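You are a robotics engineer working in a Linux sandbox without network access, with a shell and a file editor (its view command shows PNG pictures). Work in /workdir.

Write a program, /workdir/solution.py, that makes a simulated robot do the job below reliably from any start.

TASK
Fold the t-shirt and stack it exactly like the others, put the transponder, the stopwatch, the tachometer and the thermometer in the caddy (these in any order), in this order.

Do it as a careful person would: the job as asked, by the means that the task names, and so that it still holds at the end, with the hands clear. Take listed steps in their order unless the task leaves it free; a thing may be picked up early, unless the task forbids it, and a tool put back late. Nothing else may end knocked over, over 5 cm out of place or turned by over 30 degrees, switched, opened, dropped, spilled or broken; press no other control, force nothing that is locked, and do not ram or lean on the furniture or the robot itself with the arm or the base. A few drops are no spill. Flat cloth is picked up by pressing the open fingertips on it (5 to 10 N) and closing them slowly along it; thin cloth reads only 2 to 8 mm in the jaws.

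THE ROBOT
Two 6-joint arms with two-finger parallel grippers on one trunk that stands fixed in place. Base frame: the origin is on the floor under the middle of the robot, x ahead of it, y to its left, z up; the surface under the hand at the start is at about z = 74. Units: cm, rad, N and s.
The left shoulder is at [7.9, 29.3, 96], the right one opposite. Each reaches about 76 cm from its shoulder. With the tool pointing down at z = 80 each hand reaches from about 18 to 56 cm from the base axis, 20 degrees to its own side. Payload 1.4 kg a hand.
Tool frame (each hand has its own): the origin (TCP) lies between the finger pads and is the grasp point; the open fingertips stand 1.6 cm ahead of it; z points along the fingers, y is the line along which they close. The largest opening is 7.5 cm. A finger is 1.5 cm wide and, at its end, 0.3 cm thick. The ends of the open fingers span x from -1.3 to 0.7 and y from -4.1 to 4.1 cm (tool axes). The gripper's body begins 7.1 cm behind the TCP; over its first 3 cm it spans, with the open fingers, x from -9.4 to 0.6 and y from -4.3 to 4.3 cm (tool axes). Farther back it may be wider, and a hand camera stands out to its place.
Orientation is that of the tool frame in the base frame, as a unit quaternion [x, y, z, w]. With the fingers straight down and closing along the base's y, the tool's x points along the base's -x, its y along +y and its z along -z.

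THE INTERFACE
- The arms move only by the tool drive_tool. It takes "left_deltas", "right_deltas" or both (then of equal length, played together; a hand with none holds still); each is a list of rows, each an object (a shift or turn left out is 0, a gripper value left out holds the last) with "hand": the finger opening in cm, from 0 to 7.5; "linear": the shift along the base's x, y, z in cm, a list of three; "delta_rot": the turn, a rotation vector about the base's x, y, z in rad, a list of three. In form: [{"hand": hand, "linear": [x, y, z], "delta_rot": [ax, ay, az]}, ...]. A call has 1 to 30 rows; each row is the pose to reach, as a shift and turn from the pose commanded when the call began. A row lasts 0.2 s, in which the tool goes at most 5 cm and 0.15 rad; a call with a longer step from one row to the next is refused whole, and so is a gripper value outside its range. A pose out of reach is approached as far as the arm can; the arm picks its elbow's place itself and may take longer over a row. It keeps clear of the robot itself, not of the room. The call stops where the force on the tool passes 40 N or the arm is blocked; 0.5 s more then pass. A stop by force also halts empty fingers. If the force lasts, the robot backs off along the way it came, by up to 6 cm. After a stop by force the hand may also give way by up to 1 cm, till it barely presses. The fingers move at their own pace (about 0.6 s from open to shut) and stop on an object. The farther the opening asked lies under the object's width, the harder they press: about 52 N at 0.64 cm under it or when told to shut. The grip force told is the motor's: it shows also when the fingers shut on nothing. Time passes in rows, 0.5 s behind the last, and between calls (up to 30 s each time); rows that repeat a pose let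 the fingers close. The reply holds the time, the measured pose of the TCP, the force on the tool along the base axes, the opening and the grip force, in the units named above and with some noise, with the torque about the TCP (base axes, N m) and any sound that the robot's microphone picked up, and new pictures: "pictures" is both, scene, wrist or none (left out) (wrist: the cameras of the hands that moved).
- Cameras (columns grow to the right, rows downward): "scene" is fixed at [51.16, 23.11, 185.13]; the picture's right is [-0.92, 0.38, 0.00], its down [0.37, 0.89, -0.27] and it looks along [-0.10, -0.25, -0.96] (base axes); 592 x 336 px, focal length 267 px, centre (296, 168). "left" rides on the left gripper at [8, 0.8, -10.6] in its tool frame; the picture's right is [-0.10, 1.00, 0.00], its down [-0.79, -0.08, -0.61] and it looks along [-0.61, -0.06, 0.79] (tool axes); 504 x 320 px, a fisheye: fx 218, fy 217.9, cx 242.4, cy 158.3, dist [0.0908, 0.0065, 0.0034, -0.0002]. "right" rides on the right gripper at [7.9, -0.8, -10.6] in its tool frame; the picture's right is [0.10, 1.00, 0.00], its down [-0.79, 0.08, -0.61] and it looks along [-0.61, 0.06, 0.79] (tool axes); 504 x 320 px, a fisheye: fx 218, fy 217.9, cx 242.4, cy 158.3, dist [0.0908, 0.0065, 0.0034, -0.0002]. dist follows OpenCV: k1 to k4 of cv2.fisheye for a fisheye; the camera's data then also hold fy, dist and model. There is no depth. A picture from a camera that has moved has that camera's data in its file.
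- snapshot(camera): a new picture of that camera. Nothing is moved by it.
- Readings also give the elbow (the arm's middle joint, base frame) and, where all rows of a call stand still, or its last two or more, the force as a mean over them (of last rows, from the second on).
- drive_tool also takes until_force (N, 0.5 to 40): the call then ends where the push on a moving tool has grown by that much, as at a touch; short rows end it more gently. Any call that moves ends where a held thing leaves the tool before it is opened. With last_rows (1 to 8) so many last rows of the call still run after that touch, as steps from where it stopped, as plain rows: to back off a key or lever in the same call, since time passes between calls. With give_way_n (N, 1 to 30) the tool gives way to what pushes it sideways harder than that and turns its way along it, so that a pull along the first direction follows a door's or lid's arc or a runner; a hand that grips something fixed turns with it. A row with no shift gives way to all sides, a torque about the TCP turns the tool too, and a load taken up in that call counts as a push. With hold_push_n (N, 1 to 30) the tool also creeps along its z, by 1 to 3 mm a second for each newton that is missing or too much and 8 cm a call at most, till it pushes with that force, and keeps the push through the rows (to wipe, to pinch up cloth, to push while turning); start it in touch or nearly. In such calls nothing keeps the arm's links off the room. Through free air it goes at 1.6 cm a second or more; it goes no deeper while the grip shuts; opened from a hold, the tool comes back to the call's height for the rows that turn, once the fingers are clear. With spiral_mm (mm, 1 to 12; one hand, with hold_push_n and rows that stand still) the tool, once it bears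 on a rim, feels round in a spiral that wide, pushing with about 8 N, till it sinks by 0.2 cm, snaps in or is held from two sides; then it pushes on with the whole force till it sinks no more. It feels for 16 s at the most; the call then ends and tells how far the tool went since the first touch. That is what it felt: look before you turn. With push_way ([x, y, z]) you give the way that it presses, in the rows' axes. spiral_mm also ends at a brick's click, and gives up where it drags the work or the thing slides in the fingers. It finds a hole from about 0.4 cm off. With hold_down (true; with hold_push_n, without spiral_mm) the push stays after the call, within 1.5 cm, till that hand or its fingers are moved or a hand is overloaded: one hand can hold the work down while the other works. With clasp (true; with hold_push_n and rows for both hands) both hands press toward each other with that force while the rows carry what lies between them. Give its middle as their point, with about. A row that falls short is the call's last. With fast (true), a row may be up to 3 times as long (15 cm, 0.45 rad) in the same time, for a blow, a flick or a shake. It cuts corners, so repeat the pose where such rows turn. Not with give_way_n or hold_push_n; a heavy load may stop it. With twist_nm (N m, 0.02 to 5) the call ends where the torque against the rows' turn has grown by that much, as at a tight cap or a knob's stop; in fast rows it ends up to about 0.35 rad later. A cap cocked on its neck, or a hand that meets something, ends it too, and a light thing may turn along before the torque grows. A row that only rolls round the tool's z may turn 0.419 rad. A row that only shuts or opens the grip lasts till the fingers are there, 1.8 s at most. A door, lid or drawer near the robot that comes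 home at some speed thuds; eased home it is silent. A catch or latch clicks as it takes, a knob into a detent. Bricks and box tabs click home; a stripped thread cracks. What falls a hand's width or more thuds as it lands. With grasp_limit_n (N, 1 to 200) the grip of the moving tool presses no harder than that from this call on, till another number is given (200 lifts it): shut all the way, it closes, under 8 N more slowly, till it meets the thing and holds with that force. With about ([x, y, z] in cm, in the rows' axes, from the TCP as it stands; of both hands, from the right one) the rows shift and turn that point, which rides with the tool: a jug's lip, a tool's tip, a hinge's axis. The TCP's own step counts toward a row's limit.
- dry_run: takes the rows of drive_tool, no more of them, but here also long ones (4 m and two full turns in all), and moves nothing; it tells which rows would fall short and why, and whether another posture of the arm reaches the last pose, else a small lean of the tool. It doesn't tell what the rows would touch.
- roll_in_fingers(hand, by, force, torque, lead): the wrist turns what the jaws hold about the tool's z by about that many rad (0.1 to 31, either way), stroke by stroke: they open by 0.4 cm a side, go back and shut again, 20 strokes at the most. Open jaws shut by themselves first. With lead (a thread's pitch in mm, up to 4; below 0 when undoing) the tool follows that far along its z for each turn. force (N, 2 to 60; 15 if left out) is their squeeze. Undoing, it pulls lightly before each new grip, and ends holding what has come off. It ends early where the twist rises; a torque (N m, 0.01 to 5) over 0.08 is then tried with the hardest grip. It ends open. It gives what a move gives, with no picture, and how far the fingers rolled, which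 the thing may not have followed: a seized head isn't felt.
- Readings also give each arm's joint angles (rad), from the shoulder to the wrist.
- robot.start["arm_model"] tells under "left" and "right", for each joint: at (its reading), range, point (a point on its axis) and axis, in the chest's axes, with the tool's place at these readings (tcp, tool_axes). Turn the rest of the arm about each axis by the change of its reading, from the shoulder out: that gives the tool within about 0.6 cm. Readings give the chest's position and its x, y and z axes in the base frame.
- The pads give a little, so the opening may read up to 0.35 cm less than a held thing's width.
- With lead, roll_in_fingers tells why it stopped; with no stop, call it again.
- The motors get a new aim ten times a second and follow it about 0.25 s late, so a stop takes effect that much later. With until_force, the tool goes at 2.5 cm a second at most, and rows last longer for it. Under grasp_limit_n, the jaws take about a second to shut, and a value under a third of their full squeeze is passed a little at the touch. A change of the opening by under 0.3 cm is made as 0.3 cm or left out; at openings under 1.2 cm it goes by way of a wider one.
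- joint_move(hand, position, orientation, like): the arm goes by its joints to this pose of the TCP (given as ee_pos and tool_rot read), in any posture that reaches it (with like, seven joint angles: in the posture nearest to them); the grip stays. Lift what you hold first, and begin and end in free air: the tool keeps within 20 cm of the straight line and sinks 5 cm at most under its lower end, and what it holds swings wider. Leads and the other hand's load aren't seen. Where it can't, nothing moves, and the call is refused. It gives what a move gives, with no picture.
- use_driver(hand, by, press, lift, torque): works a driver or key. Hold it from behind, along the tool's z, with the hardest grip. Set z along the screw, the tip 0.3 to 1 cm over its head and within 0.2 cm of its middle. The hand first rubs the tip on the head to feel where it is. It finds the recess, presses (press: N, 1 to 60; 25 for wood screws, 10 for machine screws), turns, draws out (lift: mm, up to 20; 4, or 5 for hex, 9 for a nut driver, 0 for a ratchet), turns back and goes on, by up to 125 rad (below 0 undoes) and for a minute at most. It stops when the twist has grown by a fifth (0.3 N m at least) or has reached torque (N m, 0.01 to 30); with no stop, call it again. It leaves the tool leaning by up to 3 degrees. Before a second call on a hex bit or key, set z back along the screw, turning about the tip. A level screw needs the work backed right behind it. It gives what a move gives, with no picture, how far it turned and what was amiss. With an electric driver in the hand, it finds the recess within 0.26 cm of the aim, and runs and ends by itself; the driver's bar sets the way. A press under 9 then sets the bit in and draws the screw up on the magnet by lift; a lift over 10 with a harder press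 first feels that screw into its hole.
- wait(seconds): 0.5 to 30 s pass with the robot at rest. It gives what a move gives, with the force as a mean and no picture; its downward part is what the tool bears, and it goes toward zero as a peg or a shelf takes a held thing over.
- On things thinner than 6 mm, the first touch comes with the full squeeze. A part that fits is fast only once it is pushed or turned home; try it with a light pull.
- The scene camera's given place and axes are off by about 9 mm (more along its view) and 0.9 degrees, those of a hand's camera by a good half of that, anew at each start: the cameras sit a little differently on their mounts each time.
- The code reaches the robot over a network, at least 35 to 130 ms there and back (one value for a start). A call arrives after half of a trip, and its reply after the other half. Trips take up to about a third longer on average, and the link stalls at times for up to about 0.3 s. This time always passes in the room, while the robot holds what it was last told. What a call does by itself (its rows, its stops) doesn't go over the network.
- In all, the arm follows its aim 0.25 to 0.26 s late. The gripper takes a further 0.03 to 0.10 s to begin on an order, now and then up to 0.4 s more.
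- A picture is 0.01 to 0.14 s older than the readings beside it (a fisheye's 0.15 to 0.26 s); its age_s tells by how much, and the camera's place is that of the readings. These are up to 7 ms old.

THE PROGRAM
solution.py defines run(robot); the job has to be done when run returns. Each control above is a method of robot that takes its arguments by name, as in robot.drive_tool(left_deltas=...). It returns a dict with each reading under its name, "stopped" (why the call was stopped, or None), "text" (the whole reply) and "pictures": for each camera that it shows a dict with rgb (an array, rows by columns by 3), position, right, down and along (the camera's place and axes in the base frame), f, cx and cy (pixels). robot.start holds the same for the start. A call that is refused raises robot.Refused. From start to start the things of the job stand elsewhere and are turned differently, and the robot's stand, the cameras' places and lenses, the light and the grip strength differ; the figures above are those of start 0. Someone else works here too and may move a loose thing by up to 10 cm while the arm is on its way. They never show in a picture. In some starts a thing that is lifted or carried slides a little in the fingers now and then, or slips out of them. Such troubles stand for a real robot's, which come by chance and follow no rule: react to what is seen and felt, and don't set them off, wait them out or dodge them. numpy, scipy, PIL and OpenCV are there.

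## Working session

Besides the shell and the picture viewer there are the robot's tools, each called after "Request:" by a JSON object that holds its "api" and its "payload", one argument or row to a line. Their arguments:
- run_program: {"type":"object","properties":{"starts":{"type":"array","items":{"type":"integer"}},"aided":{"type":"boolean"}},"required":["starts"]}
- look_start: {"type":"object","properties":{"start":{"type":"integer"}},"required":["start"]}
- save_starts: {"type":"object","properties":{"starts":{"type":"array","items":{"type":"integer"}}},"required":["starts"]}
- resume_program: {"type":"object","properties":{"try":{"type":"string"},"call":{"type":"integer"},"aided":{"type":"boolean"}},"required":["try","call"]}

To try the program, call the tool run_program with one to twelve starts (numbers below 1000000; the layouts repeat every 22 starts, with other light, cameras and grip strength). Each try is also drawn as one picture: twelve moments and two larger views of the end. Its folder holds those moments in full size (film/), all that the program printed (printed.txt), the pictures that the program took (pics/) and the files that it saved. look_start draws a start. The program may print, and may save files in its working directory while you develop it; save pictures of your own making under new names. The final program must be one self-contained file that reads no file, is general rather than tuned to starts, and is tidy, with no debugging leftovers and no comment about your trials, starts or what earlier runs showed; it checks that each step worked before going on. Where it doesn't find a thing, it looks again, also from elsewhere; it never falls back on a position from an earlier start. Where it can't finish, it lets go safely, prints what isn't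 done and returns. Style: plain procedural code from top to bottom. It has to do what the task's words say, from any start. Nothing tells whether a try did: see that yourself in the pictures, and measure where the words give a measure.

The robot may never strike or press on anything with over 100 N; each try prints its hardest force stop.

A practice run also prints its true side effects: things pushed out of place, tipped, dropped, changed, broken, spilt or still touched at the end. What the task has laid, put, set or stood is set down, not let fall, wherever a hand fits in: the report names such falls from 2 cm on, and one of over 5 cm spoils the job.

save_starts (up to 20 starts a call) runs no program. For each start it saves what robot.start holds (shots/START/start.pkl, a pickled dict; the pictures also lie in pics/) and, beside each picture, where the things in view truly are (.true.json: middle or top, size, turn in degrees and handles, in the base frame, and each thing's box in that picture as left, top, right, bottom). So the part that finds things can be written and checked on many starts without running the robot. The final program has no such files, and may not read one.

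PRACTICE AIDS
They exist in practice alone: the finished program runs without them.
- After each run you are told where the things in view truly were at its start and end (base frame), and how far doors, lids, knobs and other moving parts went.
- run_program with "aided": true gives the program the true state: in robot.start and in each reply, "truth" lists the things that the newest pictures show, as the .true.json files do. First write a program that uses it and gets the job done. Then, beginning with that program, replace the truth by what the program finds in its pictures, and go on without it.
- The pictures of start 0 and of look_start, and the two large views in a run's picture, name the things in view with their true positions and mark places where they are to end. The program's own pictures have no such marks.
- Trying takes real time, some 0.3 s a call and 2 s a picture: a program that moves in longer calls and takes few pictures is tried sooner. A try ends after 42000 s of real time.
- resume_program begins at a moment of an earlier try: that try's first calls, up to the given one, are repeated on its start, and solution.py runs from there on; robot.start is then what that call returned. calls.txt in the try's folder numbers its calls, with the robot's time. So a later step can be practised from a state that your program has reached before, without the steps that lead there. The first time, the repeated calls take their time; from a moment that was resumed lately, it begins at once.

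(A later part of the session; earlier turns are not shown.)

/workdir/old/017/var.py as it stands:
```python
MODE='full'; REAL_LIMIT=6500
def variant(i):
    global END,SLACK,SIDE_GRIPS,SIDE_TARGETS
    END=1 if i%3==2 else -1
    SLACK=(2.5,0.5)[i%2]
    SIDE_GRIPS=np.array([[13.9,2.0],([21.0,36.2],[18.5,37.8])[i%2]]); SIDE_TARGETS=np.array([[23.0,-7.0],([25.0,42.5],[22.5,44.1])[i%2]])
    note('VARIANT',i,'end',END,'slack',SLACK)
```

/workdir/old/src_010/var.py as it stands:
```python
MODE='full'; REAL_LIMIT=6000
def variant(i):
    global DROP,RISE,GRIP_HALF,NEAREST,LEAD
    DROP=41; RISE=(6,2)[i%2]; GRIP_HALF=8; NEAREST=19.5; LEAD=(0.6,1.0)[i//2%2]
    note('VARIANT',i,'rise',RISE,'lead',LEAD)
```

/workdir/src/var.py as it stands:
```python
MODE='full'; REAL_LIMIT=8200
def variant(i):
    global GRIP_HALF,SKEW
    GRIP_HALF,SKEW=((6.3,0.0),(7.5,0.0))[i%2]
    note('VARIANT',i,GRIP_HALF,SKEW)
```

```bash
cd /workdir && ls && wc -l src/*.py && cat build.sh
```

```text
build.sh
cal1.py
cal2.py
cal3.py
cal4.py
cal5.py
cal6.py
ds.py
e1.py
e2.py
ev.py
exp_dry.py
fake.py
fitballs.py
fitballs2.py
g2.py
gapchk.py
lay.py
lg.sh
mont.py
mt.py
old
ortho.py
pics
pinchstat.py
rd.py
replay.py
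runs
sheet.py
shots
si.py
solution.py
src
st.py
start0
sub.py
summ.py
sv.py
sv2.py
t10.py
t4.py
t5.py
t6.py
t7.py
t8.py
t9.py
tpl.py
v
view1.py
view2.py
view3.py
view4.py
view5.py
view6.py
view7.py
view8.py
z1.py
z10.py
z11.py
z12.py
z13.py
z2.py
z3.py
z4.py
z5.py
z6.py
z7.py
z8.py
z9.py
  158 src/a_arm.py
  231 src/b_move.py
  105 src/c_cam.py
  120 src/d_cal.py
   59 src/dbg.py
   90 src/e_shape.py
  145 src/f_room.py
  119 src/g_pinch.py
  242 src/h_spread.py
  211 src/i_fold.py
  201 src/k_items.py
    5 src/var.py
   16 src/z_run.py
 1702 total
cd /workdir; cat src/[a-k]_*.py src/dbg.py src/var.py src/z_run.py > solution.py; python3 -c "import ast;ast.parse(open('solution.py').read())"
```

```bash
cd /workdir && cat src/a_*.py src/b_*.py
```

```text
import itertools
import re

import numpy as np
import cv2
from scipy import ndimage, optimize, spatial
from scipy.spatial.transform import Rotation

TABLE = 74.0
SIDES = ("left", "right")
SIGN = {"left": 1.0, "right": -1.0}
OTHER = {"left": "right", "right": "left"}
UP = np.array([0.0, 0.0, 1.0])

# ---------------------------------------------------------------- arm geometry

ARM_BASE = {"left": np.array([6.0, 30.0, 96.0]), "right": np.array([6.0, -30.0, 96.0])}
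UPPER_ARM, FOREARM, FOREARM_BEND, WRIST_LINK = 26.4, 25.23, 0.2402, 7.4
TOOL_OFFSET = np.array([4.39, 0.0, 16.64])
JOINT_LOW = np.array([-2.5, -1.53, 0.42, -1.535, -1.53, -2.059])
JOINT_HIGH = np.array([2.5, 2.05, 3.05, 1.535, 1.53, 2.059])
ROLL_LIMIT = 1.96


def unit(v):
    v = np.asarray(v, float)
    return v / max(np.linalg.norm(v), 1e-9)


def turn(vector):
    return cv2.Rodrigues(np.asarray(vector, float))[0]


def arm_chain(side, q):
    """Shoulder, elbow, wrist, wrist centre and TCP, and the tool's axes, for six joint angles."""
    out = np.array([np.cos(q[0]), np.sin(q[0]), 0.0])
    across = np.array([-out[1], out[0], 0.0])
    shoulder = ARM_BASE[side] + 2.0 * out
    elbow = shoulder + UPPER_ARM * (np.sin(q[1]) * out + np.cos(q[1]) * UP)
    bend = q[1] + q[2] - FOREARM_BEND
    wrist = elbow + FOREARM * (np.sin(bend) * out + np.cos(bend) * UP)
    pitch = q[1] + q[2] + q[3]
    link = np.sin(pitch) * out + np.cos(pitch) * UP
    centre = wrist + WRIST_LINK * link
    z = np.cos(q[4]) * link + np.sin(q[4]) * across
    x, y = np.cos(pitch) * out - np.sin(pitch) * UP, np.cos(q[4]) * across - np.sin(q[4]) * link
    axes = np.array([x, y, z]).T @ turn(q[5] * UP)
    return np.array([shoulder, elbow, wrist, centre, centre + axes @ TOOL_OFFSET]), axes


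def joints_for(side, position, axes):
    """Joint angles for a tool pose and their margin to the limits (below 0: out of reach)."""
    centre = position - axes @ TOOL_OFFSET - ARM_BASE[side]
    yaw = np.arctan2(centre[1], centre[0])
    out = np.array([np.cos(yaw), np.sin(yaw), 0.0])
    across = np.array([-out[1], out[0], 0.0])
    z = axes[:, 2]
    pitch = np.arctan2(z @ out, z[2]) % (2 * np.pi)
    r = centre @ out - 2.0 - WRIST_LINK * np.sin(pitch)
    h = centre[2] - WRIST_LINK * np.cos(pitch)
    cosine = (r * r + h * h - UPPER_ARM ** 2 - FOREARM ** 2) / (2 * UPPER_ARM * FOREARM)
    bend = np.arccos(np.clip(cosine, -1, 0.99))
    lean = np.arctan2(r, h) - np.arctan2(FOREARM * np.sin(bend), UPPER_ARM + FOREARM * np.cos(bend))
    x = np.cos(pitch) * out - np.sin(pitch) * UP
    roll = np.arctan2(-axes[:, 1] @ x, axes[:, 0] @ x)
    q = np.array([yaw, lean, bend + FOREARM_BEND - 7 * max(cosine - 0.99, 0), pitch - lean - bend - FOREARM_BEND,
                  np.arcsin(np.clip(z @ across, -1, 1)), roll])
    return q, min((q - JOINT_LOW).min(), (JOINT_HIGH - q).min())


def tool_axes(yaw=0.0, tilt=0.0, heading=None):
    """Fingers down, turned by yaw about the vertical, then leaned by tilt toward heading."""
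    heading = yaw if heading is None else heading
    lean = turn(tilt * np.array([np.sin(heading), -np.cos(heading), 0.0]))
    return lean @ turn(yaw * UP) @ np.diag([-1.0, 1.0, -1.0])


def bearing(side, point):
    return np.arctan2(point[1] - ARM_BASE[side][1], point[0] - ARM_BASE[side][0])


def wrapped(angle):
    return (angle + np.pi) % (2 * np.pi) - np.pi


def level(angle):
    return np.array([np.cos(angle), np.sin(angle), 0.0])


def angle_of(vector):
    return np.arctan2(vector[1], vector[0])


def leaned(side, position, axes, lean):
    """The tool's axes leaned away from the shoulder and rolled into the wrist's range, and their margin."""
    axes = turn(lean * level(bearing(side, position) - np.pi / 2)) @ axes
    q, margin = joints_for(side, position, axes)
    for _ in range(3):
        if abs(q[5]) > ROLL_LIMIT + 0.02:
            axes = axes @ turn((np.sign(q[5]) * ROLL_LIMIT - q[5]) * UP)
            q, margin = joints_for(side, position, axes)
    return axes, margin


def within_reach(side, position, axes, margin=0.04):
    """The pose, with the fingers leaned only as far as the arm's reach demands."""
    position = np.asarray(position, float)
    for lean in sorted(0.12 * np.arange(-6, 19), key=abs):
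        if leaned(side, position, axes, lean)[1] >= margin:
            for step in np.sign(lean) * np.array([0.06, 0.03, 0.015]) if lean else ():
                if leaned(side, position, axes, lean - step)[1] >= margin:
                    lean -= step
            return position, leaned(side, position, axes, lean)[0]
    return position, axes


def pose_at(side, position, yaw=None, tilt=0.0):
    heading = bearing(side, position)
    return within_reach(side, position, tool_axes(heading if yaw is None else yaw, tilt, heading))


# Balls that cover an arm: link (upper arm, forearm, wrist, hand), place across and along the link, and radius.
BALLS = np.array([(0, 0, 26.6 * t, 5.5) for t in np.linspace(0, 1, 7)]
                 + [(1, 3.3 - 2 * t, 6.8 + 18.6 * t, 4.2) for t in np.linspace(0, 1, 5)]
                 + [(2, 0, 6.3, 4.2), (2, 6.3, 6.6, 3.5), (3, -0.6, -0.2, 1.6), (3, -2, -5.5, 3.9), (3, -5, -8, 4.6),
                    (3, -4, -13, 3.2), (3, 2.7, -12.9, 1.1), (3, 7.9, -12, 1.9)])
LINKS, RADII = BALLS[:, 0].astype(int), BALLS[:, 3]


def arm_balls(side, pose):
    """Centres of the balls that cover the arm and its hand in this pose."""
    q = joints_for(side, *pose)[0]
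    chain = arm_chain(side, q)[0]
    along = np.diff(chain[:4], axis=0) / [[UPPER_ARM], [FOREARM], [WRIST_LINK]]
    across = along @ turn(np.pi / 2 * level(q[0] + np.pi / 2))
    return (np.vstack([chain[:3], pose[0]])[LINKS] + BALLS[:, 1:2] * np.vstack([across, pose[1][:, 0]])[LINKS]
            + BALLS[:, 2:3] * np.vstack([along, pose[1][:, 2]])[LINKS])


def arm_gaps(balls):
    """The distances between the balls of one arm and those of the other."""
    return (spatial.distance.cdist(balls["left"], balls["right"]) - RADII[:, None] - RADII).ravel()


def box_gaps(boxes, points):
    """Distances of points from upright boxes (x, y, angle, half length, half width, top); below 0 inside."""
    boxes, points = np.array(list(boxes)), np.asarray(points)[:, :, None]
    local = (points[:, 0] - boxes[:, 0] + 1j * (points[:, 1] - boxes[:, 1])) * np.exp(-1j * boxes[:, 2])
    beyond = np.array([np.abs(local.real) - boxes[:, 3], np.abs(local.imag) - boxes[:, 4], points[:, 2] - boxes[:, 5]])
    return (np.linalg.norm(np.maximum(beyond, 0), axis=0) + np.minimum(beyond.max(0), 0)).min(1)


def room_gaps(boxes, balls):
    """The distances of an arm's balls from the boxes, of the hand from the table, and of its camera from the shoulder."""
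    return np.hstack([(box_gaps(boxes, balls) - RADII)[6:], (balls[:, 2] - RADII - TABLE)[-4:],
                      np.linalg.norm(balls[-1] - balls[0]) - 7.5])



# ---------------------------------------------------------------- moving

FINGERTIP = np.array([0.2, 0.0, 1.6])
FULL_REACH, ARM_CLEARANCE, ROOM_CLEARANCE = 77.0, 3.6, 1.5
JOINT_STIFFNESS = np.repeat([8000.0, 1000.0], 3)
TOUCH_LEVEL = TABLE + 0.3


def measured(rig, side):
    reply = rig["reply"]
    return np.array(reply[side + "_ee_pos"], float), Rotation.from_quat(reply[side + "_tool_rot"]).as_matrix()


def tool_at(side, q):
    chain, axes = arm_chain(side, q)
    return chain[-1], axes


def true_tip(rig, side):
    """Where the fingertips are, with the calibrated errors of the joints allowed for."""
    return fingertip(tool_at(side, joints_for(side, *measured(rig, side))[0] + rig["fixes"][side][:6]))


def aimed(rig, side, pose, force=0.0):
    """What to command so that the soft arm truly takes this pose and bears down there with that force."""
    q, margin = joints_for(side, *pose)
    if margin < -0.05:
        return pose
    heights = np.array([fingertip(tool_at(side, q + step))[2] for step in 0.01 * np.eye(7, 6)])
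    give = force * (heights[:6] - heights[6]) / 0.01 / JOINT_STIFFNESS
    return tool_at(side, np.clip(q - rig["fixes"][side][:6] - give, JOINT_LOW + 0.02, JOINT_HIGH - 0.02))


def opening(rig, side):
    return rig["reply"][side + "_finger_gap"]


def turn_between(a, b):
    return Rotation.from_matrix(b @ a.T).as_rotvec()


def leg(start, goals, step):
    """Poses that take the hands together along straight lines, at most step cm at a time."""
    ends = {s: (joints_for(s, *start[s])[0], joints_for(s, *goals[s])[0]) for s in goals}
    track = [goals]
    for _ in range(4):
        worst = max(max(np.linalg.norm(b[s][0] - a[s][0]) / step, np.linalg.norm(turn_between(a[s][1], b[s][1])) / 0.145)
                    for a, b in zip([start] + track, track) for s in goals)
        if worst <= 1 or len(track) > 40:
            break
        count = min(int(np.ceil(len(track) * worst)), 2 * len(track) + 30)
        track = [{s: within_reach(s, start[s][0] + t * (goals[s][0] - start[s][0]), arm_chain(s, a + t * (b - a))[1], 0.02)
                  for s, (a, b) in ends.items()} for t in np.arange(1, count) / count] + [goals]
    return track


def rows_to(rig, start, poses, caution, split=True):
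    """The rows of one short step, with the hands leaned aside where they would meet the robot or a joint would end."""
    balls = {s: arm_balls(s, pose) for s, pose in {**rig["aim"], **poses}.items()}
    if arm_gaps(balls).min() < ARM_CLEARANCE + caution - 1 or any(
            joints_for(s, *poses[s])[1] < 0.01 + 0.03 * caution
            or room_gaps([rig["boxes"]["plate"]], balls[s]).min() < 0.5 + caution
            or room_gaps([rig["boxes"]["bound"]], balls[s]).min() < -0.5 for s in poses):
        poses = arranged(rig, {s: (fingertip(poses[s]), poses[s][1]) for s in poses}, start, 3, caution)[0]
    moves = {s: (poses[s][0] - start[s][0], turn_between(start[s][1], poses[s][1])) for s in poses}
    pace = np.clip(min((box_gaps([rig["boxes"]["bound"]], balls[s]) - RADII).min() for s in poses) / 5, 0.3, 1)
    count = int(max(max(np.linalg.norm(shift) / 4.95, np.linalg.norm(spin) / 0.148)
                    for shift, spin in moves.values()) / pace) + 1
    rows = [start]
    for t in np.arange(1, count + 1) / count:
        row = {s: (start[s][0] + t * shift, turn(t * spin) @ start[s][1]) for s, (shift, spin) in moves.items()}
        rows += rows_to(rig, rows[-1], row, caution, False) if split and count > 1 else [row]
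    return rows[1:]


def safe_rows(rig, steps, caution):
    """The rows, as poses and finger openings, that lead from the commanded poses through these steps."""
    rows, last = [(rig["aim"], {})], None
    for poses, hands in steps:
        rows += [(row, hands) for row in ([rows[-1][0]] if poses is last else rows_to(rig, rows[-1][0], poses, caution))]
        last = poses
    return rows[1:]


def as_deltas(rig, rows):
    return {s + "_deltas": [dict({"hand": float(hands[s])} if s in hands else {},
                                 linear=(poses[s][0] - rig["aim"][s][0]).tolist(),
                                 delta_rot=turn_between(rig["aim"][s][1], poses[s][1]).tolist())
                            for poses, hands in rows] for s in rows[0][0]}


def stage(poses=None, hands=None, step=4.8, hold=0):
    """One part of a motion: poses to go to, finger openings, cm a row, and rows of rest behind it."""
    return poses or {}, hands or {}, step, hold


def drive(rig, *stages, **options):
    """Plays the stages one after the other, going on where the arm merely lags. False if it met or lost something."""
    now = {s: rig["aim"][s] for s in SIDES if any(s in part[0] or s in part[1] for part in stages)}
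    steps, caution = [], 0
    for poses, hands, step, hold in stages:
        for goals in leg(now, poses, step) if poses else []:
            now = {**now, **goals}
            steps.append((now, hands))
        steps += [(now, hands)] * (hold + (not poses))
    rows, hitches = safe_rows(rig, steps, caution), 0
    while rows:
        deltas = as_deltas(rig, rows[:30])
        if caution < 3 and "fall short" in rig["robot"].dry_run(**deltas)["text"]:
            caution += 1.5
            rows = safe_rows(rig, rows, caution)
            continue
        rig["reply"] = reply = rig["robot"].drive_tool(**deltas, **options)
        if not reply["stopped"] and "out of reach" not in reply["text"]:
            rig["aim"].update(rows[:30][-1][0])
            rows = rows[30:]
            continue
        rig["aim"].update({s: measured(rig, s) for s in now})
        rig["aim unsure"], hitches = True, hitches + 1
        last = re.search(r"row (\d+)", reply["text"])
        if not last or hitches > 3 or re.search("on something|force on the tool|left the tool", reply["text"]):
            return False
        rows = safe_rows(rig, rows[int(last[1]) - bool(reply["stopped"]):], caution + 0.7 * hitches)
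    return True


def shifted(rig, sides, shift):
    """The commanded poses of these hands, shifted."""
    return {s: within_reach(s, rig["aim"][s][0] + shift, rig["aim"][s][1]) for s in sides}



def tip_pose(point, axes):
    """The pose that puts the fingertips on this point."""
    return np.asarray(point, float) - axes @ FINGERTIP, axes


def fingertip(pose):
    return pose[0] + pose[1] @ FINGERTIP


def failed_before(rig, pose):
    """How many of the grips that have failed were made in about this pose."""
    return sum(np.linalg.norm(position - pose[0]) < 2.5 and np.linalg.norm(turn_between(axes, pose[1])) < 0.3
               for position, axes in rig["failed grips"])


def yaw_of(axes):
    return angle_of(axes[:, 1]) - np.pi / 2


def arranged(rig, wishes, seeds=None, even=0.0, caution=0.0):
    """Poses with the fingertips on the wished points, turned as near to the wished axes as reach and room allow.

    With even, both fingertips of a hand are kept at one height. Also gives what the compromise costs."""
    seeds = {s: within_reach(s, *tip_pose(wishes[s][0], (seeds or wishes)[s][1])) for s in wishes}
    balls, margin = {s: arm_balls(s, rig["aim"][s]) for s in SIDES}, 0.12 + 0.02 * caution

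    def poses_at(x):
        return {s: tip_pose(wishes[s][0], turn(spin) @ seeds[s][1]) for s, spin in zip(wishes, x.reshape(-1, 3))}

    def strain(x):
        parts = [0.15 * x]
        for s, pose in poses_at(x).items():
            balls[s], off = arm_balls(s, pose), pose[1] - wishes[s][1]
            q = joints_for(s, *pose)[0]
            parts += [off[:, 1], off[:, 2], 15 * (q - np.clip(q, JOINT_LOW + margin, JOINT_HIGH - margin)),
                      [even * off[2, 1]],
                      1.5 * np.maximum(ROOM_CLEARANCE + caution - room_gaps(rig["boxes"].values(), balls[s]), 0)]
        return np.concatenate(parts + [1.5 * np.maximum(ARM_CLEARANCE + caution - arm_gaps(balls), 0)])

    best = optimize.least_squares(strain, np.full(3 * len(wishes), 0.05), ftol=0.003, max_nfev=25)
    return poses_at(best.x), best.cost


def way_through(rig, path, steps):
    """Stages that take the fingertips through wished points and axes, at so many cm a row."""
    poses, stages = rig["aim"], []
    for wishes, step in zip(path, np.broadcast_to(steps, len(path))):
        beyond = {s: max(np.linalg.norm(wishes[s][0] - ARM_BASE[s]) - FULL_REACH, 0) for s in wishes}
        poses = arranged(rig, {s: (point - beyond[s] * unit(point - ARM_BASE[s]), axes)
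                               for s, (point, axes) in wishes.items()}, poses)[0]
        stages.append(stage({s: aimed(rig, s, pose) for s, pose in poses.items()}, step=step))
    return stages


def glide(rig, path, steps=4.0):
    return drive(rig, *way_through(rig, path, steps))


def free_way(rig, goals, hands=None, hold=0):
    """Stages that take empty hands to these poses: together if they keep clear so, else one after the other."""
    def clearance(order):
        now, gaps = dict(rig["aim"]), [ARM_CLEARANCE - 0.7]
        for part in order:
            for row in leg(now, part, 4.8):
                now = {**now, **row}
                gaps.append(arm_gaps({s: arm_balls(s, now[s]) for s in SIDES}).min())
        return min(gaps)

    order = [goals]
    if len(goals) > 1 and clearance(order) < ARM_CLEARANCE - 0.7:
        order = max([order] + [[{s: goals[s]}, {OTHER[s]: goals[OTHER[s]]}] for s in SIDES], key=clearance)
    return [stage(part, hands) for part in order[:-1]] + [stage(order[-1], hands, hold=hold)]



def part_hands(rig):
    """Moves the hands straight up and apart, one after the other."""
    balls = {s: arm_balls(s, measured(rig, s)) for s in SIDES}
    left, right = divmod(arm_gaps(balls).argmin(), len(BALLS))
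    for s in SIDES:
        way = SIGN[s] * unit(balls["left"][left] - balls["right"][right]) + UP
        rig["reply"] = rig["robot"].drive_tool(**{s + "_deltas": [{"linear": (k * way).tolist()} for k in (1, 2, 3, 4)]})
        rig["aim"][s], rig["aim unsure"] = measured(rig, s), True


def withdraw(rig, goals, hands=None):
    """Takes the empty hands up and to poses in free air; after a stop, their readings there tell what is commanded."""
    for _ in range(3):
        low = [s for s in goals if measured(rig, s)[0][2] < TABLE + 9]
        if low:
            drive(rig, stage(shifted(rig, low, 9 * UP), step=2.5))
        if drive(rig, *free_way(rig, goals, hands)):
            if rig.pop("aim unsure", False):
                rig["aim"] = {s: measured(rig, s) for s in SIDES}
            return
        part_hands(rig)
```

```bash
cd /workdir && cat src/c_*.py src/d_*.py src/e_*.py src/f_*.py
```

```text
# ---------------------------------------------------------------- cameras


def camera_axes(picture):
    return np.column_stack([picture["right"], picture["down"], picture["along"]])


def fisheye_radius(picture, angle):
    k, s = picture["dist"], angle * angle
    return angle * (1 + s * (k[0] + s * (k[1] + s * (k[2] + s * k[3]))))


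def project(picture, points):
    """Pixels (column, row) of points of the base frame."""
    p = (np.asarray(points, float) - picture["position"]) @ camera_axes(picture)
    if "dist" in picture:
        r = np.maximum(np.hypot(p[..., 0], p[..., 1]), 1e-9)
        scale = fisheye_radius(picture, np.arctan2(r, p[..., 2])) / r
    else:
        scale = 1 / np.maximum(p[..., 2], 1e-6)
    focal = np.array([picture["f"], picture.get("fy", picture["f"])])
    return p[..., :2] * scale[..., None] * focal + [picture["cx"], picture["cy"]]


def rays(picture, pixels):
    """Unit directions in the base frame of pixels (column, row)."""
    focal = np.array([picture["f"], picture.get("fy", picture["f"])])
    p = (np.asarray(pixels, float) - [picture["cx"], picture["cy"]]) / focal
    r = np.maximum(np.linalg.norm(p, axis=-1, keepdims=True), 1e-9)
    if "dist" in picture:
        angles = np.linspace(0, 1.7, 400)
        angle = np.interp(r, fisheye_radius(picture, angles), angles)
    else:
        angle = np.arctan(r)
    return np.concatenate([p / r * np.sin(angle), np.cos(angle)], -1) @ camera_axes(picture).T


def on_level(picture, pixels, z):
    """Where the rays of these pixels meet the level z."""
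    d = rays(picture, pixels)
    return picture["position"] + d * ((z - picture["position"][2]) / np.minimum(d[..., 2:], -1e-3))


def sample(image, pixels):
    pixels = np.asarray(pixels, np.float32)
    return cv2.remap(image, pixels[..., 0], pixels[..., 1], cv2.INTER_LINEAR)


def moved_camera(picture, fix):
    """The picture with its camera shifted by fix[:3] and turned by fix[3:]."""
    axes = turn(fix[3:]) @ camera_axes(picture)
    return dict(picture, position=picture["position"] + fix[:3],
                right=axes[:, 0], down=axes[:, 1], along=axes[:, 2])


# ---------------------------------------------------------------- colours

# name: hue, hue tolerance (OpenCV units), least saturation
COLOURS = {"transponder": (177, 6, 110), "stopwatch": (25, 6, 110), "tachometer": (111, 9, 120),
           "thermometer": (74, 20, 60), "cloth": (10.5, 6.5, 125), "basket": (103, 10, 60)}
INSTRUMENTS = ("transponder", "stopwatch", "tachometer", "thermometer")


def balanced(picture):
    """The picture's colours scaled so that its large grey surfaces are a neutral 160."""
    rgb = picture["rgb"].astype(np.float32)
    some = rgb[::4, ::4].reshape(-1, 3)
    grey = some[some.min(1) > 0.6 * some.max(1)]
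    grey = grey[grey.sum(1) >= np.median(grey.sum(1))]
    return rgb * np.float32(160 / np.maximum(np.median(grey, 0), 1))


def colour_mask(rgb, name):
    hue, tolerance, saturation = COLOURS[name]
    hsv = cv2.cvtColor(rgb, cv2.COLOR_RGB2HSV)
    return ((np.abs((hsv[..., 0] / 2 - hue + 90) % 180 - 90) <= tolerance)
            & (hsv[..., 1] * 255 > saturation) & (hsv[..., 1] * hsv[..., 2] > 20))


def disc(radius):
    size = 2 * int(round(radius)) + 1
    return cv2.getStructuringElement(cv2.MORPH_ELLIPSE, (size, size))


def morph(mask, operation, radius):
    return cv2.morphologyEx(mask.astype(np.uint8), operation, disc(radius)) > 0


def patches(mask, least=1):
    """The connected parts of a mask, largest first."""
    count, labels, stats, _ = cv2.connectedComponentsWithStats(mask.astype(np.uint8))
    order = sorted(range(1, count), key=lambda i: -stats[i, cv2.CC_STAT_AREA])
    return [labels == i for i in order[:12] if stats[i, cv2.CC_STAT_AREA] >= least]


def pixels_of(mask):
    return np.argwhere(mask)[:, ::-1].astype(np.float32)


def hull_centre(points):
    moments = cv2.moments(cv2.convexHull(np.asarray(points, np.float32)))
    if moments["m00"] < 1e-6:
        return np.mean(points, 0)
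    return np.array([moments["m10"], moments["m01"]]) / moments["m00"]

# ---------------------------------------------------------------- finding things and calibrating the cameras

MARK_HEIGHT = {"transponder": 0.9, "stopwatch": 0.9, "tachometer": 1.0, "thermometer": 0.9, "print": 4.0}
MARK_AREA = {"transponder": (5, 30), "stopwatch": (9, 45), "tachometer": (9, 50), "thermometer": (7, 45),
             "print": (35, 110)}
SHUT_TIP = np.array([0.6, 0.0, 1.6])


def on_table(point):
    return 14 < point[0] < 86 and -58 < point[1] < 70


def find_mark(picture, name, near=None, reach=14.0):
    """The outline, in the base frame, of an instrument or of the pile's print if it shows whole, else None."""
    rgb = balanced(picture)
    if name == "print":
        cloth = colour_mask(rgb, "cloth")
        mask = ndimage.binary_fill_holes(cloth) & ~cloth & (rgb.min(2) > 70)
    else:
        mask = morph(colour_mask(rgb, name), cv2.MORPH_CLOSE, max(150 / (picture["position"][2] - TABLE), 2))
    hidden = np.zeros(mask.shape, bool)
    if "dist" in picture:
        dark = patches(morph(cv2.blur(rgb, (3, 3)).max(2) < 62, cv2.MORPH_OPEN, 2), 500)
        hidden = morph(sum((patch for patch in dark if patch[-40:].any()), hidden), cv2.MORPH_DILATE, 4)
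        hidden[:118] = False
    hidden[:2] = hidden[-2:] = hidden[:, :2] = hidden[:, -2:] = True
    background = np.any([np.ptp(rgb, axis=2) < 10 + 0.2 * rgb.max(2)]
                        + [colour_mask(rgb, other) for other in INSTRUMENTS if other != name], axis=0)
    for patch in patches(mask, 15):
        outline = on_level(picture, pixels_of(patch), TABLE + MARK_HEIGHT[name])[:, :2].astype(np.float32)
        centre, area = hull_centre(outline), cv2.contourArea(cv2.convexHull(outline))
        around = morph(patch, cv2.MORPH_DILATE, 5) & ~morph(patch, cv2.MORPH_DILATE, 3)
        alone = name == "print" or background[around].mean() > 0.7
        if (MARK_AREA[name][0] < area < MARK_AREA[name][1] and on_table(centre) and alone and not hidden[patch].any()
                and (near is None or np.linalg.norm(centre - near[:2]) < reach)):
            return cv2.convexHull(outline)[:, 0]
    return None


def mark_place(name, outline):
    return np.append(hull_centre(outline), TABLE + MARK_HEIGHT[name])


def shut_tip_pixel(picture):
    """Where the shut fingers end in their own camera's picture."""
    window = cv2.GaussianBlur(balanced(picture).max(2), (0, 0), 1)[105:185, 215:270]
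    fingers = patches(window < 0.5 * np.median(window[-8:, 15:40]) + 55)
    pixels = pixels_of(fingers[0]) if fingers else np.array([[27.0, 27.0]])
    return pixels[pixels[:, 1] < pixels[:, 1].min() + 2].mean(0) + [215, 105]


def true_tool(picture, fix):
    return tool_at(picture["side"], picture["joints"] + fix[:6])


def corrected(picture, fix):
    """The picture with its camera where the calibration puts it."""
    if "side" not in picture:
        return moved_camera(picture, fix)
    (read, read_axes), (position, axes) = picture["tool"], true_tool(picture, fix)
    camera = axes @ turn(fix[9:12]) @ read_axes.T @ camera_axes(picture)
    return dict(picture, position=position + axes @ ((picture["position"] - read) @ read_axes + fix[6:9]),
                right=camera[:, 0], down=camera[:, 1], along=camera[:, 2])


def calibrate(pictures, marks):
    """Errors of the scene camera's place and of each arm's joints and camera that make all pictures agree."""
    names, sightings = list(marks), []
    for picture in pictures:
        seen = {name: find_mark(picture, name, marks[name]) for name in names}
        seen = {names.index(name): mark_place(name, outline) for name, outline in seen.items() if outline is not None}
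        if seen:
            sightings.append((picture, list(seen), project(picture, list(seen.values()))))
    own = {s: [picture for picture in pictures if picture.get("side") == s] for s in SIDES}
    tips = {s: np.median([shut_tip_pixel(picture) for picture in own[s]], 0) for s in SIDES}
    places = np.array([marks[name] for name in names])

    def split(x):
        return {"scene": x[:6], "left": x[6:18], "right": x[18:30]}

    def misfit(x):
        fixes, points = split(x), places + np.pad(x[30:].reshape(-1, 2), ((0, 0), (0, 1)))
        parts = [x[:3] / 0.7, x[3:6] / 0.01]
        for picture, which, pixels in sightings:
            error = project(corrected(picture, fixes[picture.get("side", "scene")]), points[which]) - pixels
            parts.append(error.ravel() / (1.5 if "side" in picture else 0.5))
        for s in SIDES:
            position, axes = true_tool(own[s][0], fixes[s])
            parts += [(project(corrected(own[s][0], fixes[s]), position + axes @ SHUT_TIP) - tips[s]) / 1.5,
                      fixes[s] / np.repeat([0.02, 0.05, 0.3, 0.006], 3)]
            parts += [(true_tool(picture, fixes[s])[0] - picture["tool"][0]) / 0.4 for picture in own[s]]
        return np.concatenate(parts)

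    x = np.zeros(30 + 2 * len(names))
    for loss, scale in (("soft_l1", 1), ("cauchy", 2)):
        x = optimize.least_squares(misfit, x, loss=loss, f_scale=scale, x_scale="jac", max_nfev=20).x
    return split(x)


def settle(rig, side):
    """Waits till the soft arm has stopped swinging."""
    for _ in range(6):
        position, axes = measured(rig, side)
        rig["reply"] = rig["robot"].wait(seconds=0.5)
        now = measured(rig, side)
        if np.linalg.norm(now[0] - position) < 0.1 and np.linalg.norm(turn_between(axes, now[1])) < 0.006:
            return


def raw_picture(rig, camera):
    if camera == "scene":
        return rig["robot"].snapshot(camera=camera)["pictures"][camera]
    settle(rig, camera)
    picture, tool = rig["robot"].snapshot(camera=camera)["pictures"][camera], measured(rig, camera)
    return dict(picture, side=camera, tool=tool, joints=joints_for(camera, *tool)[0])


def take_picture(rig, camera):
    return corrected(raw_picture(rig, camera), rig["fixes"][camera])


# ---------------------------------------------------------------- the shirt's shape

CELL = 0.25
PLAN = np.stack(np.meshgrid(np.arange(12, 88, CELL), np.arange(-62, 62, CELL)), -1)
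# The flat shirt: across from its middle line, and up from its hem.
HEM_CORNER, ARMPIT, CUFF_BOTTOM, CUFF_TOP = np.array([[15.9, 0], [17.5, 28], [21.3, 27.7], [26.4, 36]])
SHOULDER, NECK_SIDE, PRINT_MIDDLE = np.array([[15.5, 42.9], [5.7, 46.9], [0, 29]])
HALF_SHIRT = np.array([HEM_CORNER, ARMPIT, CUFF_BOTTOM, CUFF_TOP, SHOULDER, NECK_SIDE, [2, 45.6]])
SHIRT = np.vstack([HALF_SHIRT, HALF_SHIRT[::-1] * [-1, 1]])


def plan_view(picture, z):
    """The picture's colours on the cells of the plan, taken to lie at the height z."""
    return sample(balanced(picture), project(picture, np.dstack([PLAN, np.full(PLAN.shape[:2], z)])))


def cells(points):
    return np.clip(np.round((np.asarray(points)[..., :2] - PLAN[0, 0]) / CELL).astype(np.int32),
                   0, np.array(PLAN.shape[1::-1], np.int32) - 1)


def value_at(image, points):
    index = cells(points)
    return image[index[..., 1], index[..., 0]]


def covered(polygon):
    return cv2.fillPoly(np.zeros(PLAN.shape[:2], np.uint8), [cells(polygon)], 1) > 0


def area_of(mask):
    return mask.sum() * CELL ** 2


def rim(polygon, spacing=0.7):
    """Evenly spaced points round a counterclockwise polygon, and their outward normals."""
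    closed = np.vstack([polygon, polygon[:1]])
    run = np.append(0, np.cumsum(np.linalg.norm(np.diff(closed, axis=0), axis=1)))
    points = np.column_stack([np.interp(np.arange(0, run[-1], spacing), run, closed[:, i]) for i in (0, 1)])
    along = ndimage.gaussian_filter1d(points, 0.6 / spacing, axis=0, order=1, mode="wrap")
    return points, along[:, ::-1] * [1, -1] / np.maximum(np.linalg.norm(along, axis=1, keepdims=True), 1e-9)


SHIRT_RIM = rim(SHIRT)


def outline_of(mask):
    """The outer edge of a mask of the plan, counterclockwise."""
    contour = max(cv2.findContours(mask.astype(np.uint8), cv2.RETR_EXTERNAL, cv2.CHAIN_APPROX_NONE)[0], key=len)
    return ndimage.gaussian_filter1d(PLAN[0, 0] + CELL * contour[::-1, 0], 1.0, axis=0, mode="wrap")


def placed(frame, points):
    """Points given in a frame (x, y, angle), in the base frame."""
    return np.asarray(points, float) @ turn(frame[2] * UP)[:2, :2].T + frame[:2]


def seen_from(frame, points):
    return (np.asarray(points, float)[..., :2] - frame[:2]) @ turn(frame[2] * UP)[:2, :2]


def refined(model, edge, frame, widths):
    """The frame moved till the model's rim lies on the edge, and how well each point of the rim agrees."""
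    frame, tree = np.array(frame, float), spatial.cKDTree(np.hstack([edge[0], 2 * edge[1]]))
    for width in widths:
        points, normals = placed(frame, model[0]), placed(frame * [0, 0, 1], model[1])
        distance, nearest = tree.query(np.hstack([points, 2 * normals]))
        weight, arm = np.exp(-0.5 * (distance / width) ** 2), points - frame[:2]
        slope = np.column_stack([normals, arm[:, 0] * normals[:, 1] - arm[:, 1] * normals[:, 0]])
        frame += np.linalg.solve((slope.T * weight) @ slope + np.diag([0.1, 0.1, 10]),
                                 (slope.T * weight) @ ((edge[0][nearest] - points) * normals).sum(1))
    return frame, weight


def match_shirt(mask):
    """The frame in which the flat shirt best explains the cloth's edge, and how well each point of its rim agrees."""
    model, edge, guesses = SHIRT_RIM, rim(outline_of(mask)), []
    for angle in np.arange(0, 2 * np.pi, 0.1):
        points, normals = (placed([0, 0, angle], part[::2]) for part in model)
        i, j = np.nonzero(normals @ edge[1].T > 0.94)
        origins = np.clip(np.round((edge[0][j] - points[i]) / 1.5).astype(int) + 90, 0, 199)
        votes = cv2.blur(np.bincount(origins @ [200, 1], minlength=40000).reshape(200, 200).astype(np.float32), (3, 3))
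        for _ in range(2):
            x, y = np.unravel_index(votes.argmax(), votes.shape)
            guesses.append((votes[x, y], 1.5 * (x - 90), 1.5 * (y - 90), angle))
            votes[max(x - 4, 0):x + 5, max(y - 4, 0):y + 5] = 0
    fits = [refined(model, edge, guess[1:], (3, 2, 1.5, 1.2, 1.2)) for guess in sorted(guesses)[-50:]]
    telling = 1 + 1.5 * (model[0][:, 1] > ARMPIT[1] - 4)
    return max(fits, key=lambda fit: fit[1] @ telling - 0.3 * area_of(mask & ~covered(placed(fit[0], SHIRT))))


# ---------------------------------------------------------------- surveying the table

PILE_HALF, PILE_TOP = np.array([11.4, 10.3]), TABLE + 4.1
CADDY_HALF, CADDY_TOP = np.array([8.0, 8.0]), TABLE + 3.5
BASKET_TOP = TABLE + 8.5
ROBOT_PLATE = (4.0, 0.0, 0.0, 13.5, 43.0, 89.0)
CORNERS = np.array([[1, -1], [1, 1], [-1, 1], [-1, -1]])


class GivenUp(Exception):
    """A part of the job cannot be done."""


def at_height(point, z):
    return np.array([point[0], point[1], z], float)


def footprint(picture, name, top):
    """The cells on which something of this colour and height stands."""
    views = [plan_view(picture, z) for z in (TABLE + 0.6, top - 0.4)]
    if name == "dark":
        masks = [(rgb.max(2) < 72) & (rgb.max(2) > 0) & (np.ptp(rgb, axis=2) < 30) for rgb in views]
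    else:
        masks = [colour_mask(rgb, name) for rgb in views]
    return np.logical_and(*(ndimage.binary_fill_holes(morph(mask, cv2.MORPH_CLOSE, 2)) for mask in masks))


def fit_rectangle(mask, half, centre):
    """The frame of a rectangle near centre whose sides lie on the mask's edge, and the share of them that do."""
    model, edge = rim(CORNERS * half), rim(outline_of(mask))
    frame, weight = max((refined(model, edge, [*centre[:2], angle], (4, 3, 2, 1.5, 1, 1)) for angle in (0, 0.5, -0.5)),
                        key=lambda fit: fit[1].sum() - abs(fit[0][2]))
    return frame, weight.mean()


def find_pile(picture, near):
    for patch in patches(morph(footprint(picture, "cloth", PILE_TOP), cv2.MORPH_OPEN, 6), 250 / CELL ** 2):
        if value_at(patch, near):
            frame, share = fit_rectangle(patch, PILE_HALF, near)
            if share > 0.45:
                return (*frame, *PILE_HALF, PILE_TOP)
    return None


def find_caddy(picture):
    dark = footprint(picture, "dark", CADDY_TOP) & (PLAN[..., 0] > 18)
    fits = [fit_rectangle(morph(patch, cv2.MORPH_DILATE, 8) & dark, CADDY_HALF, PLAN[patch].mean(0))
            for patch in patches(morph(dark, cv2.MORPH_OPEN, 18), 120 / CELL ** 2)]
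    frame, share = max(fits, key=lambda fit: fit[1], default=(None, 0))
    return (*frame, *CADDY_HALF, CADDY_TOP) if share > 0.55 else None


def box_round(points, top):
    centre, size, degrees = cv2.minAreaRect(np.asarray(points, np.float32))
    return (*centre, np.radians(degrees), size[0] / 2, size[1] / 2, top)


def overview(rig):
    """Draws both hands in before the chest, where they hide neither the pile nor the caddy."""
    withdraw(rig, {s: pose_at(s, [21, 14 * SIGN[s], 103], -0.5 * SIGN[s]) for s in SIDES}, {s: 0 for s in SIDES})


def find_marks(pictures, fixes):
    """Outlines of the instruments and the pile's print, each from the first picture that shows it whole."""
    marks = {}
    for picture, name in itertools.product(pictures, MARK_HEIGHT):
        if name not in marks:
            outline = find_mark(corrected(picture, fixes[picture.get("side", "scene")]), name)
            if outline is not None:
                marks[name] = outline
    return marks


def survey(rig):
    """Calibrates the cameras against each other and finds the pile, the caddy and all that is in the way."""
    overview(rig)
    pictures = [raw_picture(rig, "scene"), rig["robot"].start["pictures"]["scene"]]
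    places = {name: mark_place(name, outline) for name, outline in find_marks(pictures, rig["fixes"]).items()}
    instruments = [place for name, place in places.items() if name != "print"]
    targets = {"left": np.mean(instruments, 0) if instruments else ARM_BASE["left"] + [45, 0, 0],
               "right": places.get("print", ARM_BASE["right"] + [20, 0, 0])}
    views = {"left": ((-16, -4, 26, 0), (-1, -4, 13, 0), (-6, -8, 14, 0.6), (-18, -2, 24, 0.25)),
             "right": ((1, 0, 29, 0), (1, 3, 16, 0), (4, 5, 20, -1.2), (13, 22, 25, 1.1))}
    for i in range(4):
        drive(rig, *free_way(rig, {s: pose_at(s, at_height(targets[s], TABLE) + views[s][i][:3], views[s][i][3])
                                   for s in SIDES}))
        pictures += [raw_picture(rig, s) for s in SIDES]
    places = {name: mark_place(name, outline) for name, outline in find_marks(pictures, rig["fixes"]).items()}
    if "print" not in places:
        raise GivenUp("the pile of folded shirts was not found")
    rig["fixes"] = calibrate(pictures, places)
    for name, outline in find_marks(pictures, rig["fixes"]).items():
        if name != "print":
            rig["boxes"][name] = box_round(outline, TABLE + 2)
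    for picture in (corrected(p, rig["fixes"][p.get("side", "scene")]) for p in pictures):
        if "pile" not in rig["boxes"] and (box := find_pile(picture, places["print"] + [5.3, 0, 0])):
            rig["boxes"]["pile"] = box
        if "caddy" not in rig["boxes"] and (box := find_caddy(picture)):
            rig["boxes"]["caddy"] = box
        if "basket" not in rig["boxes"]:
            for patch in patches(morph(footprint(picture, "basket", BASKET_TOP), cv2.MORPH_OPEN, 6), 2500)[:1]:
                rig["boxes"]["basket"] = box_round(PLAN[morph(patch, cv2.MORPH_DILATE, 7)], BASKET_TOP + 2)
    if not {"pile", "caddy"} <= set(rig["boxes"]):
        raise GivenUp("the pile or the caddy was not found")
    outermost = max(box[1] + max(box[3:5]) for name, box in rig["boxes"].items() if name not in ("plate", "bound"))
    rig["boxes"]["bound"] = (50, max(outermost + 2, rig["boxes"]["caddy"][1] + 17) + 20, 0, 60, 20, 200)
    rig["middle"] = (rig["boxes"]["pile"][1] + PILE_HALF[1] + rig["boxes"]["caddy"][1] - CADDY_HALF[1]) / 2
    note_survey(rig)


def parked(rig, side):
    beside = rig["boxes"]["caddy"][1] + 4 if side == "left" else rig["boxes"]["pile"][1] - 2
    return pose_at(side, [22, beside, 101], 0)


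def shirt_mask(rig, picture, height=0.5):
    """The cells that the loose shirt covers, and those of them that show its white print."""
    rgb, pile = plan_view(picture, TABLE + height), np.array(rig["boxes"]["pile"])
    cloth = colour_mask(rgb, "cloth") & (PLAN[..., 1] > pile[1])
    for z in (TABLE, PILE_TOP):
        corners = [at_height(corner, z) for corner in placed(pile, CORNERS * (PILE_HALF + 1))]
        cloth &= ~covered(on_level(picture, project(picture, corners), TABLE + height))
    found = patches(morph(cloth, cv2.MORPH_OPEN, 2), 60 / CELL ** 2)
    if not found:
        return None, None
    mask = ndimage.binary_fill_holes(found[0])
    return mask, mask & ~cloth & (rgb.min(2) > 100)


def look_at_shirt(rig, height=0.5):
    """Parks the hands and looks at the loose shirt from above, or else with the hands' cameras."""
    withdraw(rig, {s: parked(rig, s) for s in SIDES})
    for camera in ("scene",) + SIDES:
        picture = take_picture(rig, camera)
        pile = find_pile(picture, np.array(rig["boxes"]["pile"]))
        if pile and np.linalg.norm(np.subtract(pile, rig["boxes"]["pile"])[:2]) > 2.5:
            note("PILE MOVED", pile)
        mask, white = shirt_mask(rig, picture, height)
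        if mask is not None:
            note("LOOK", brief())
            return mask, white
    raise GivenUp("the shirt was not found")
```

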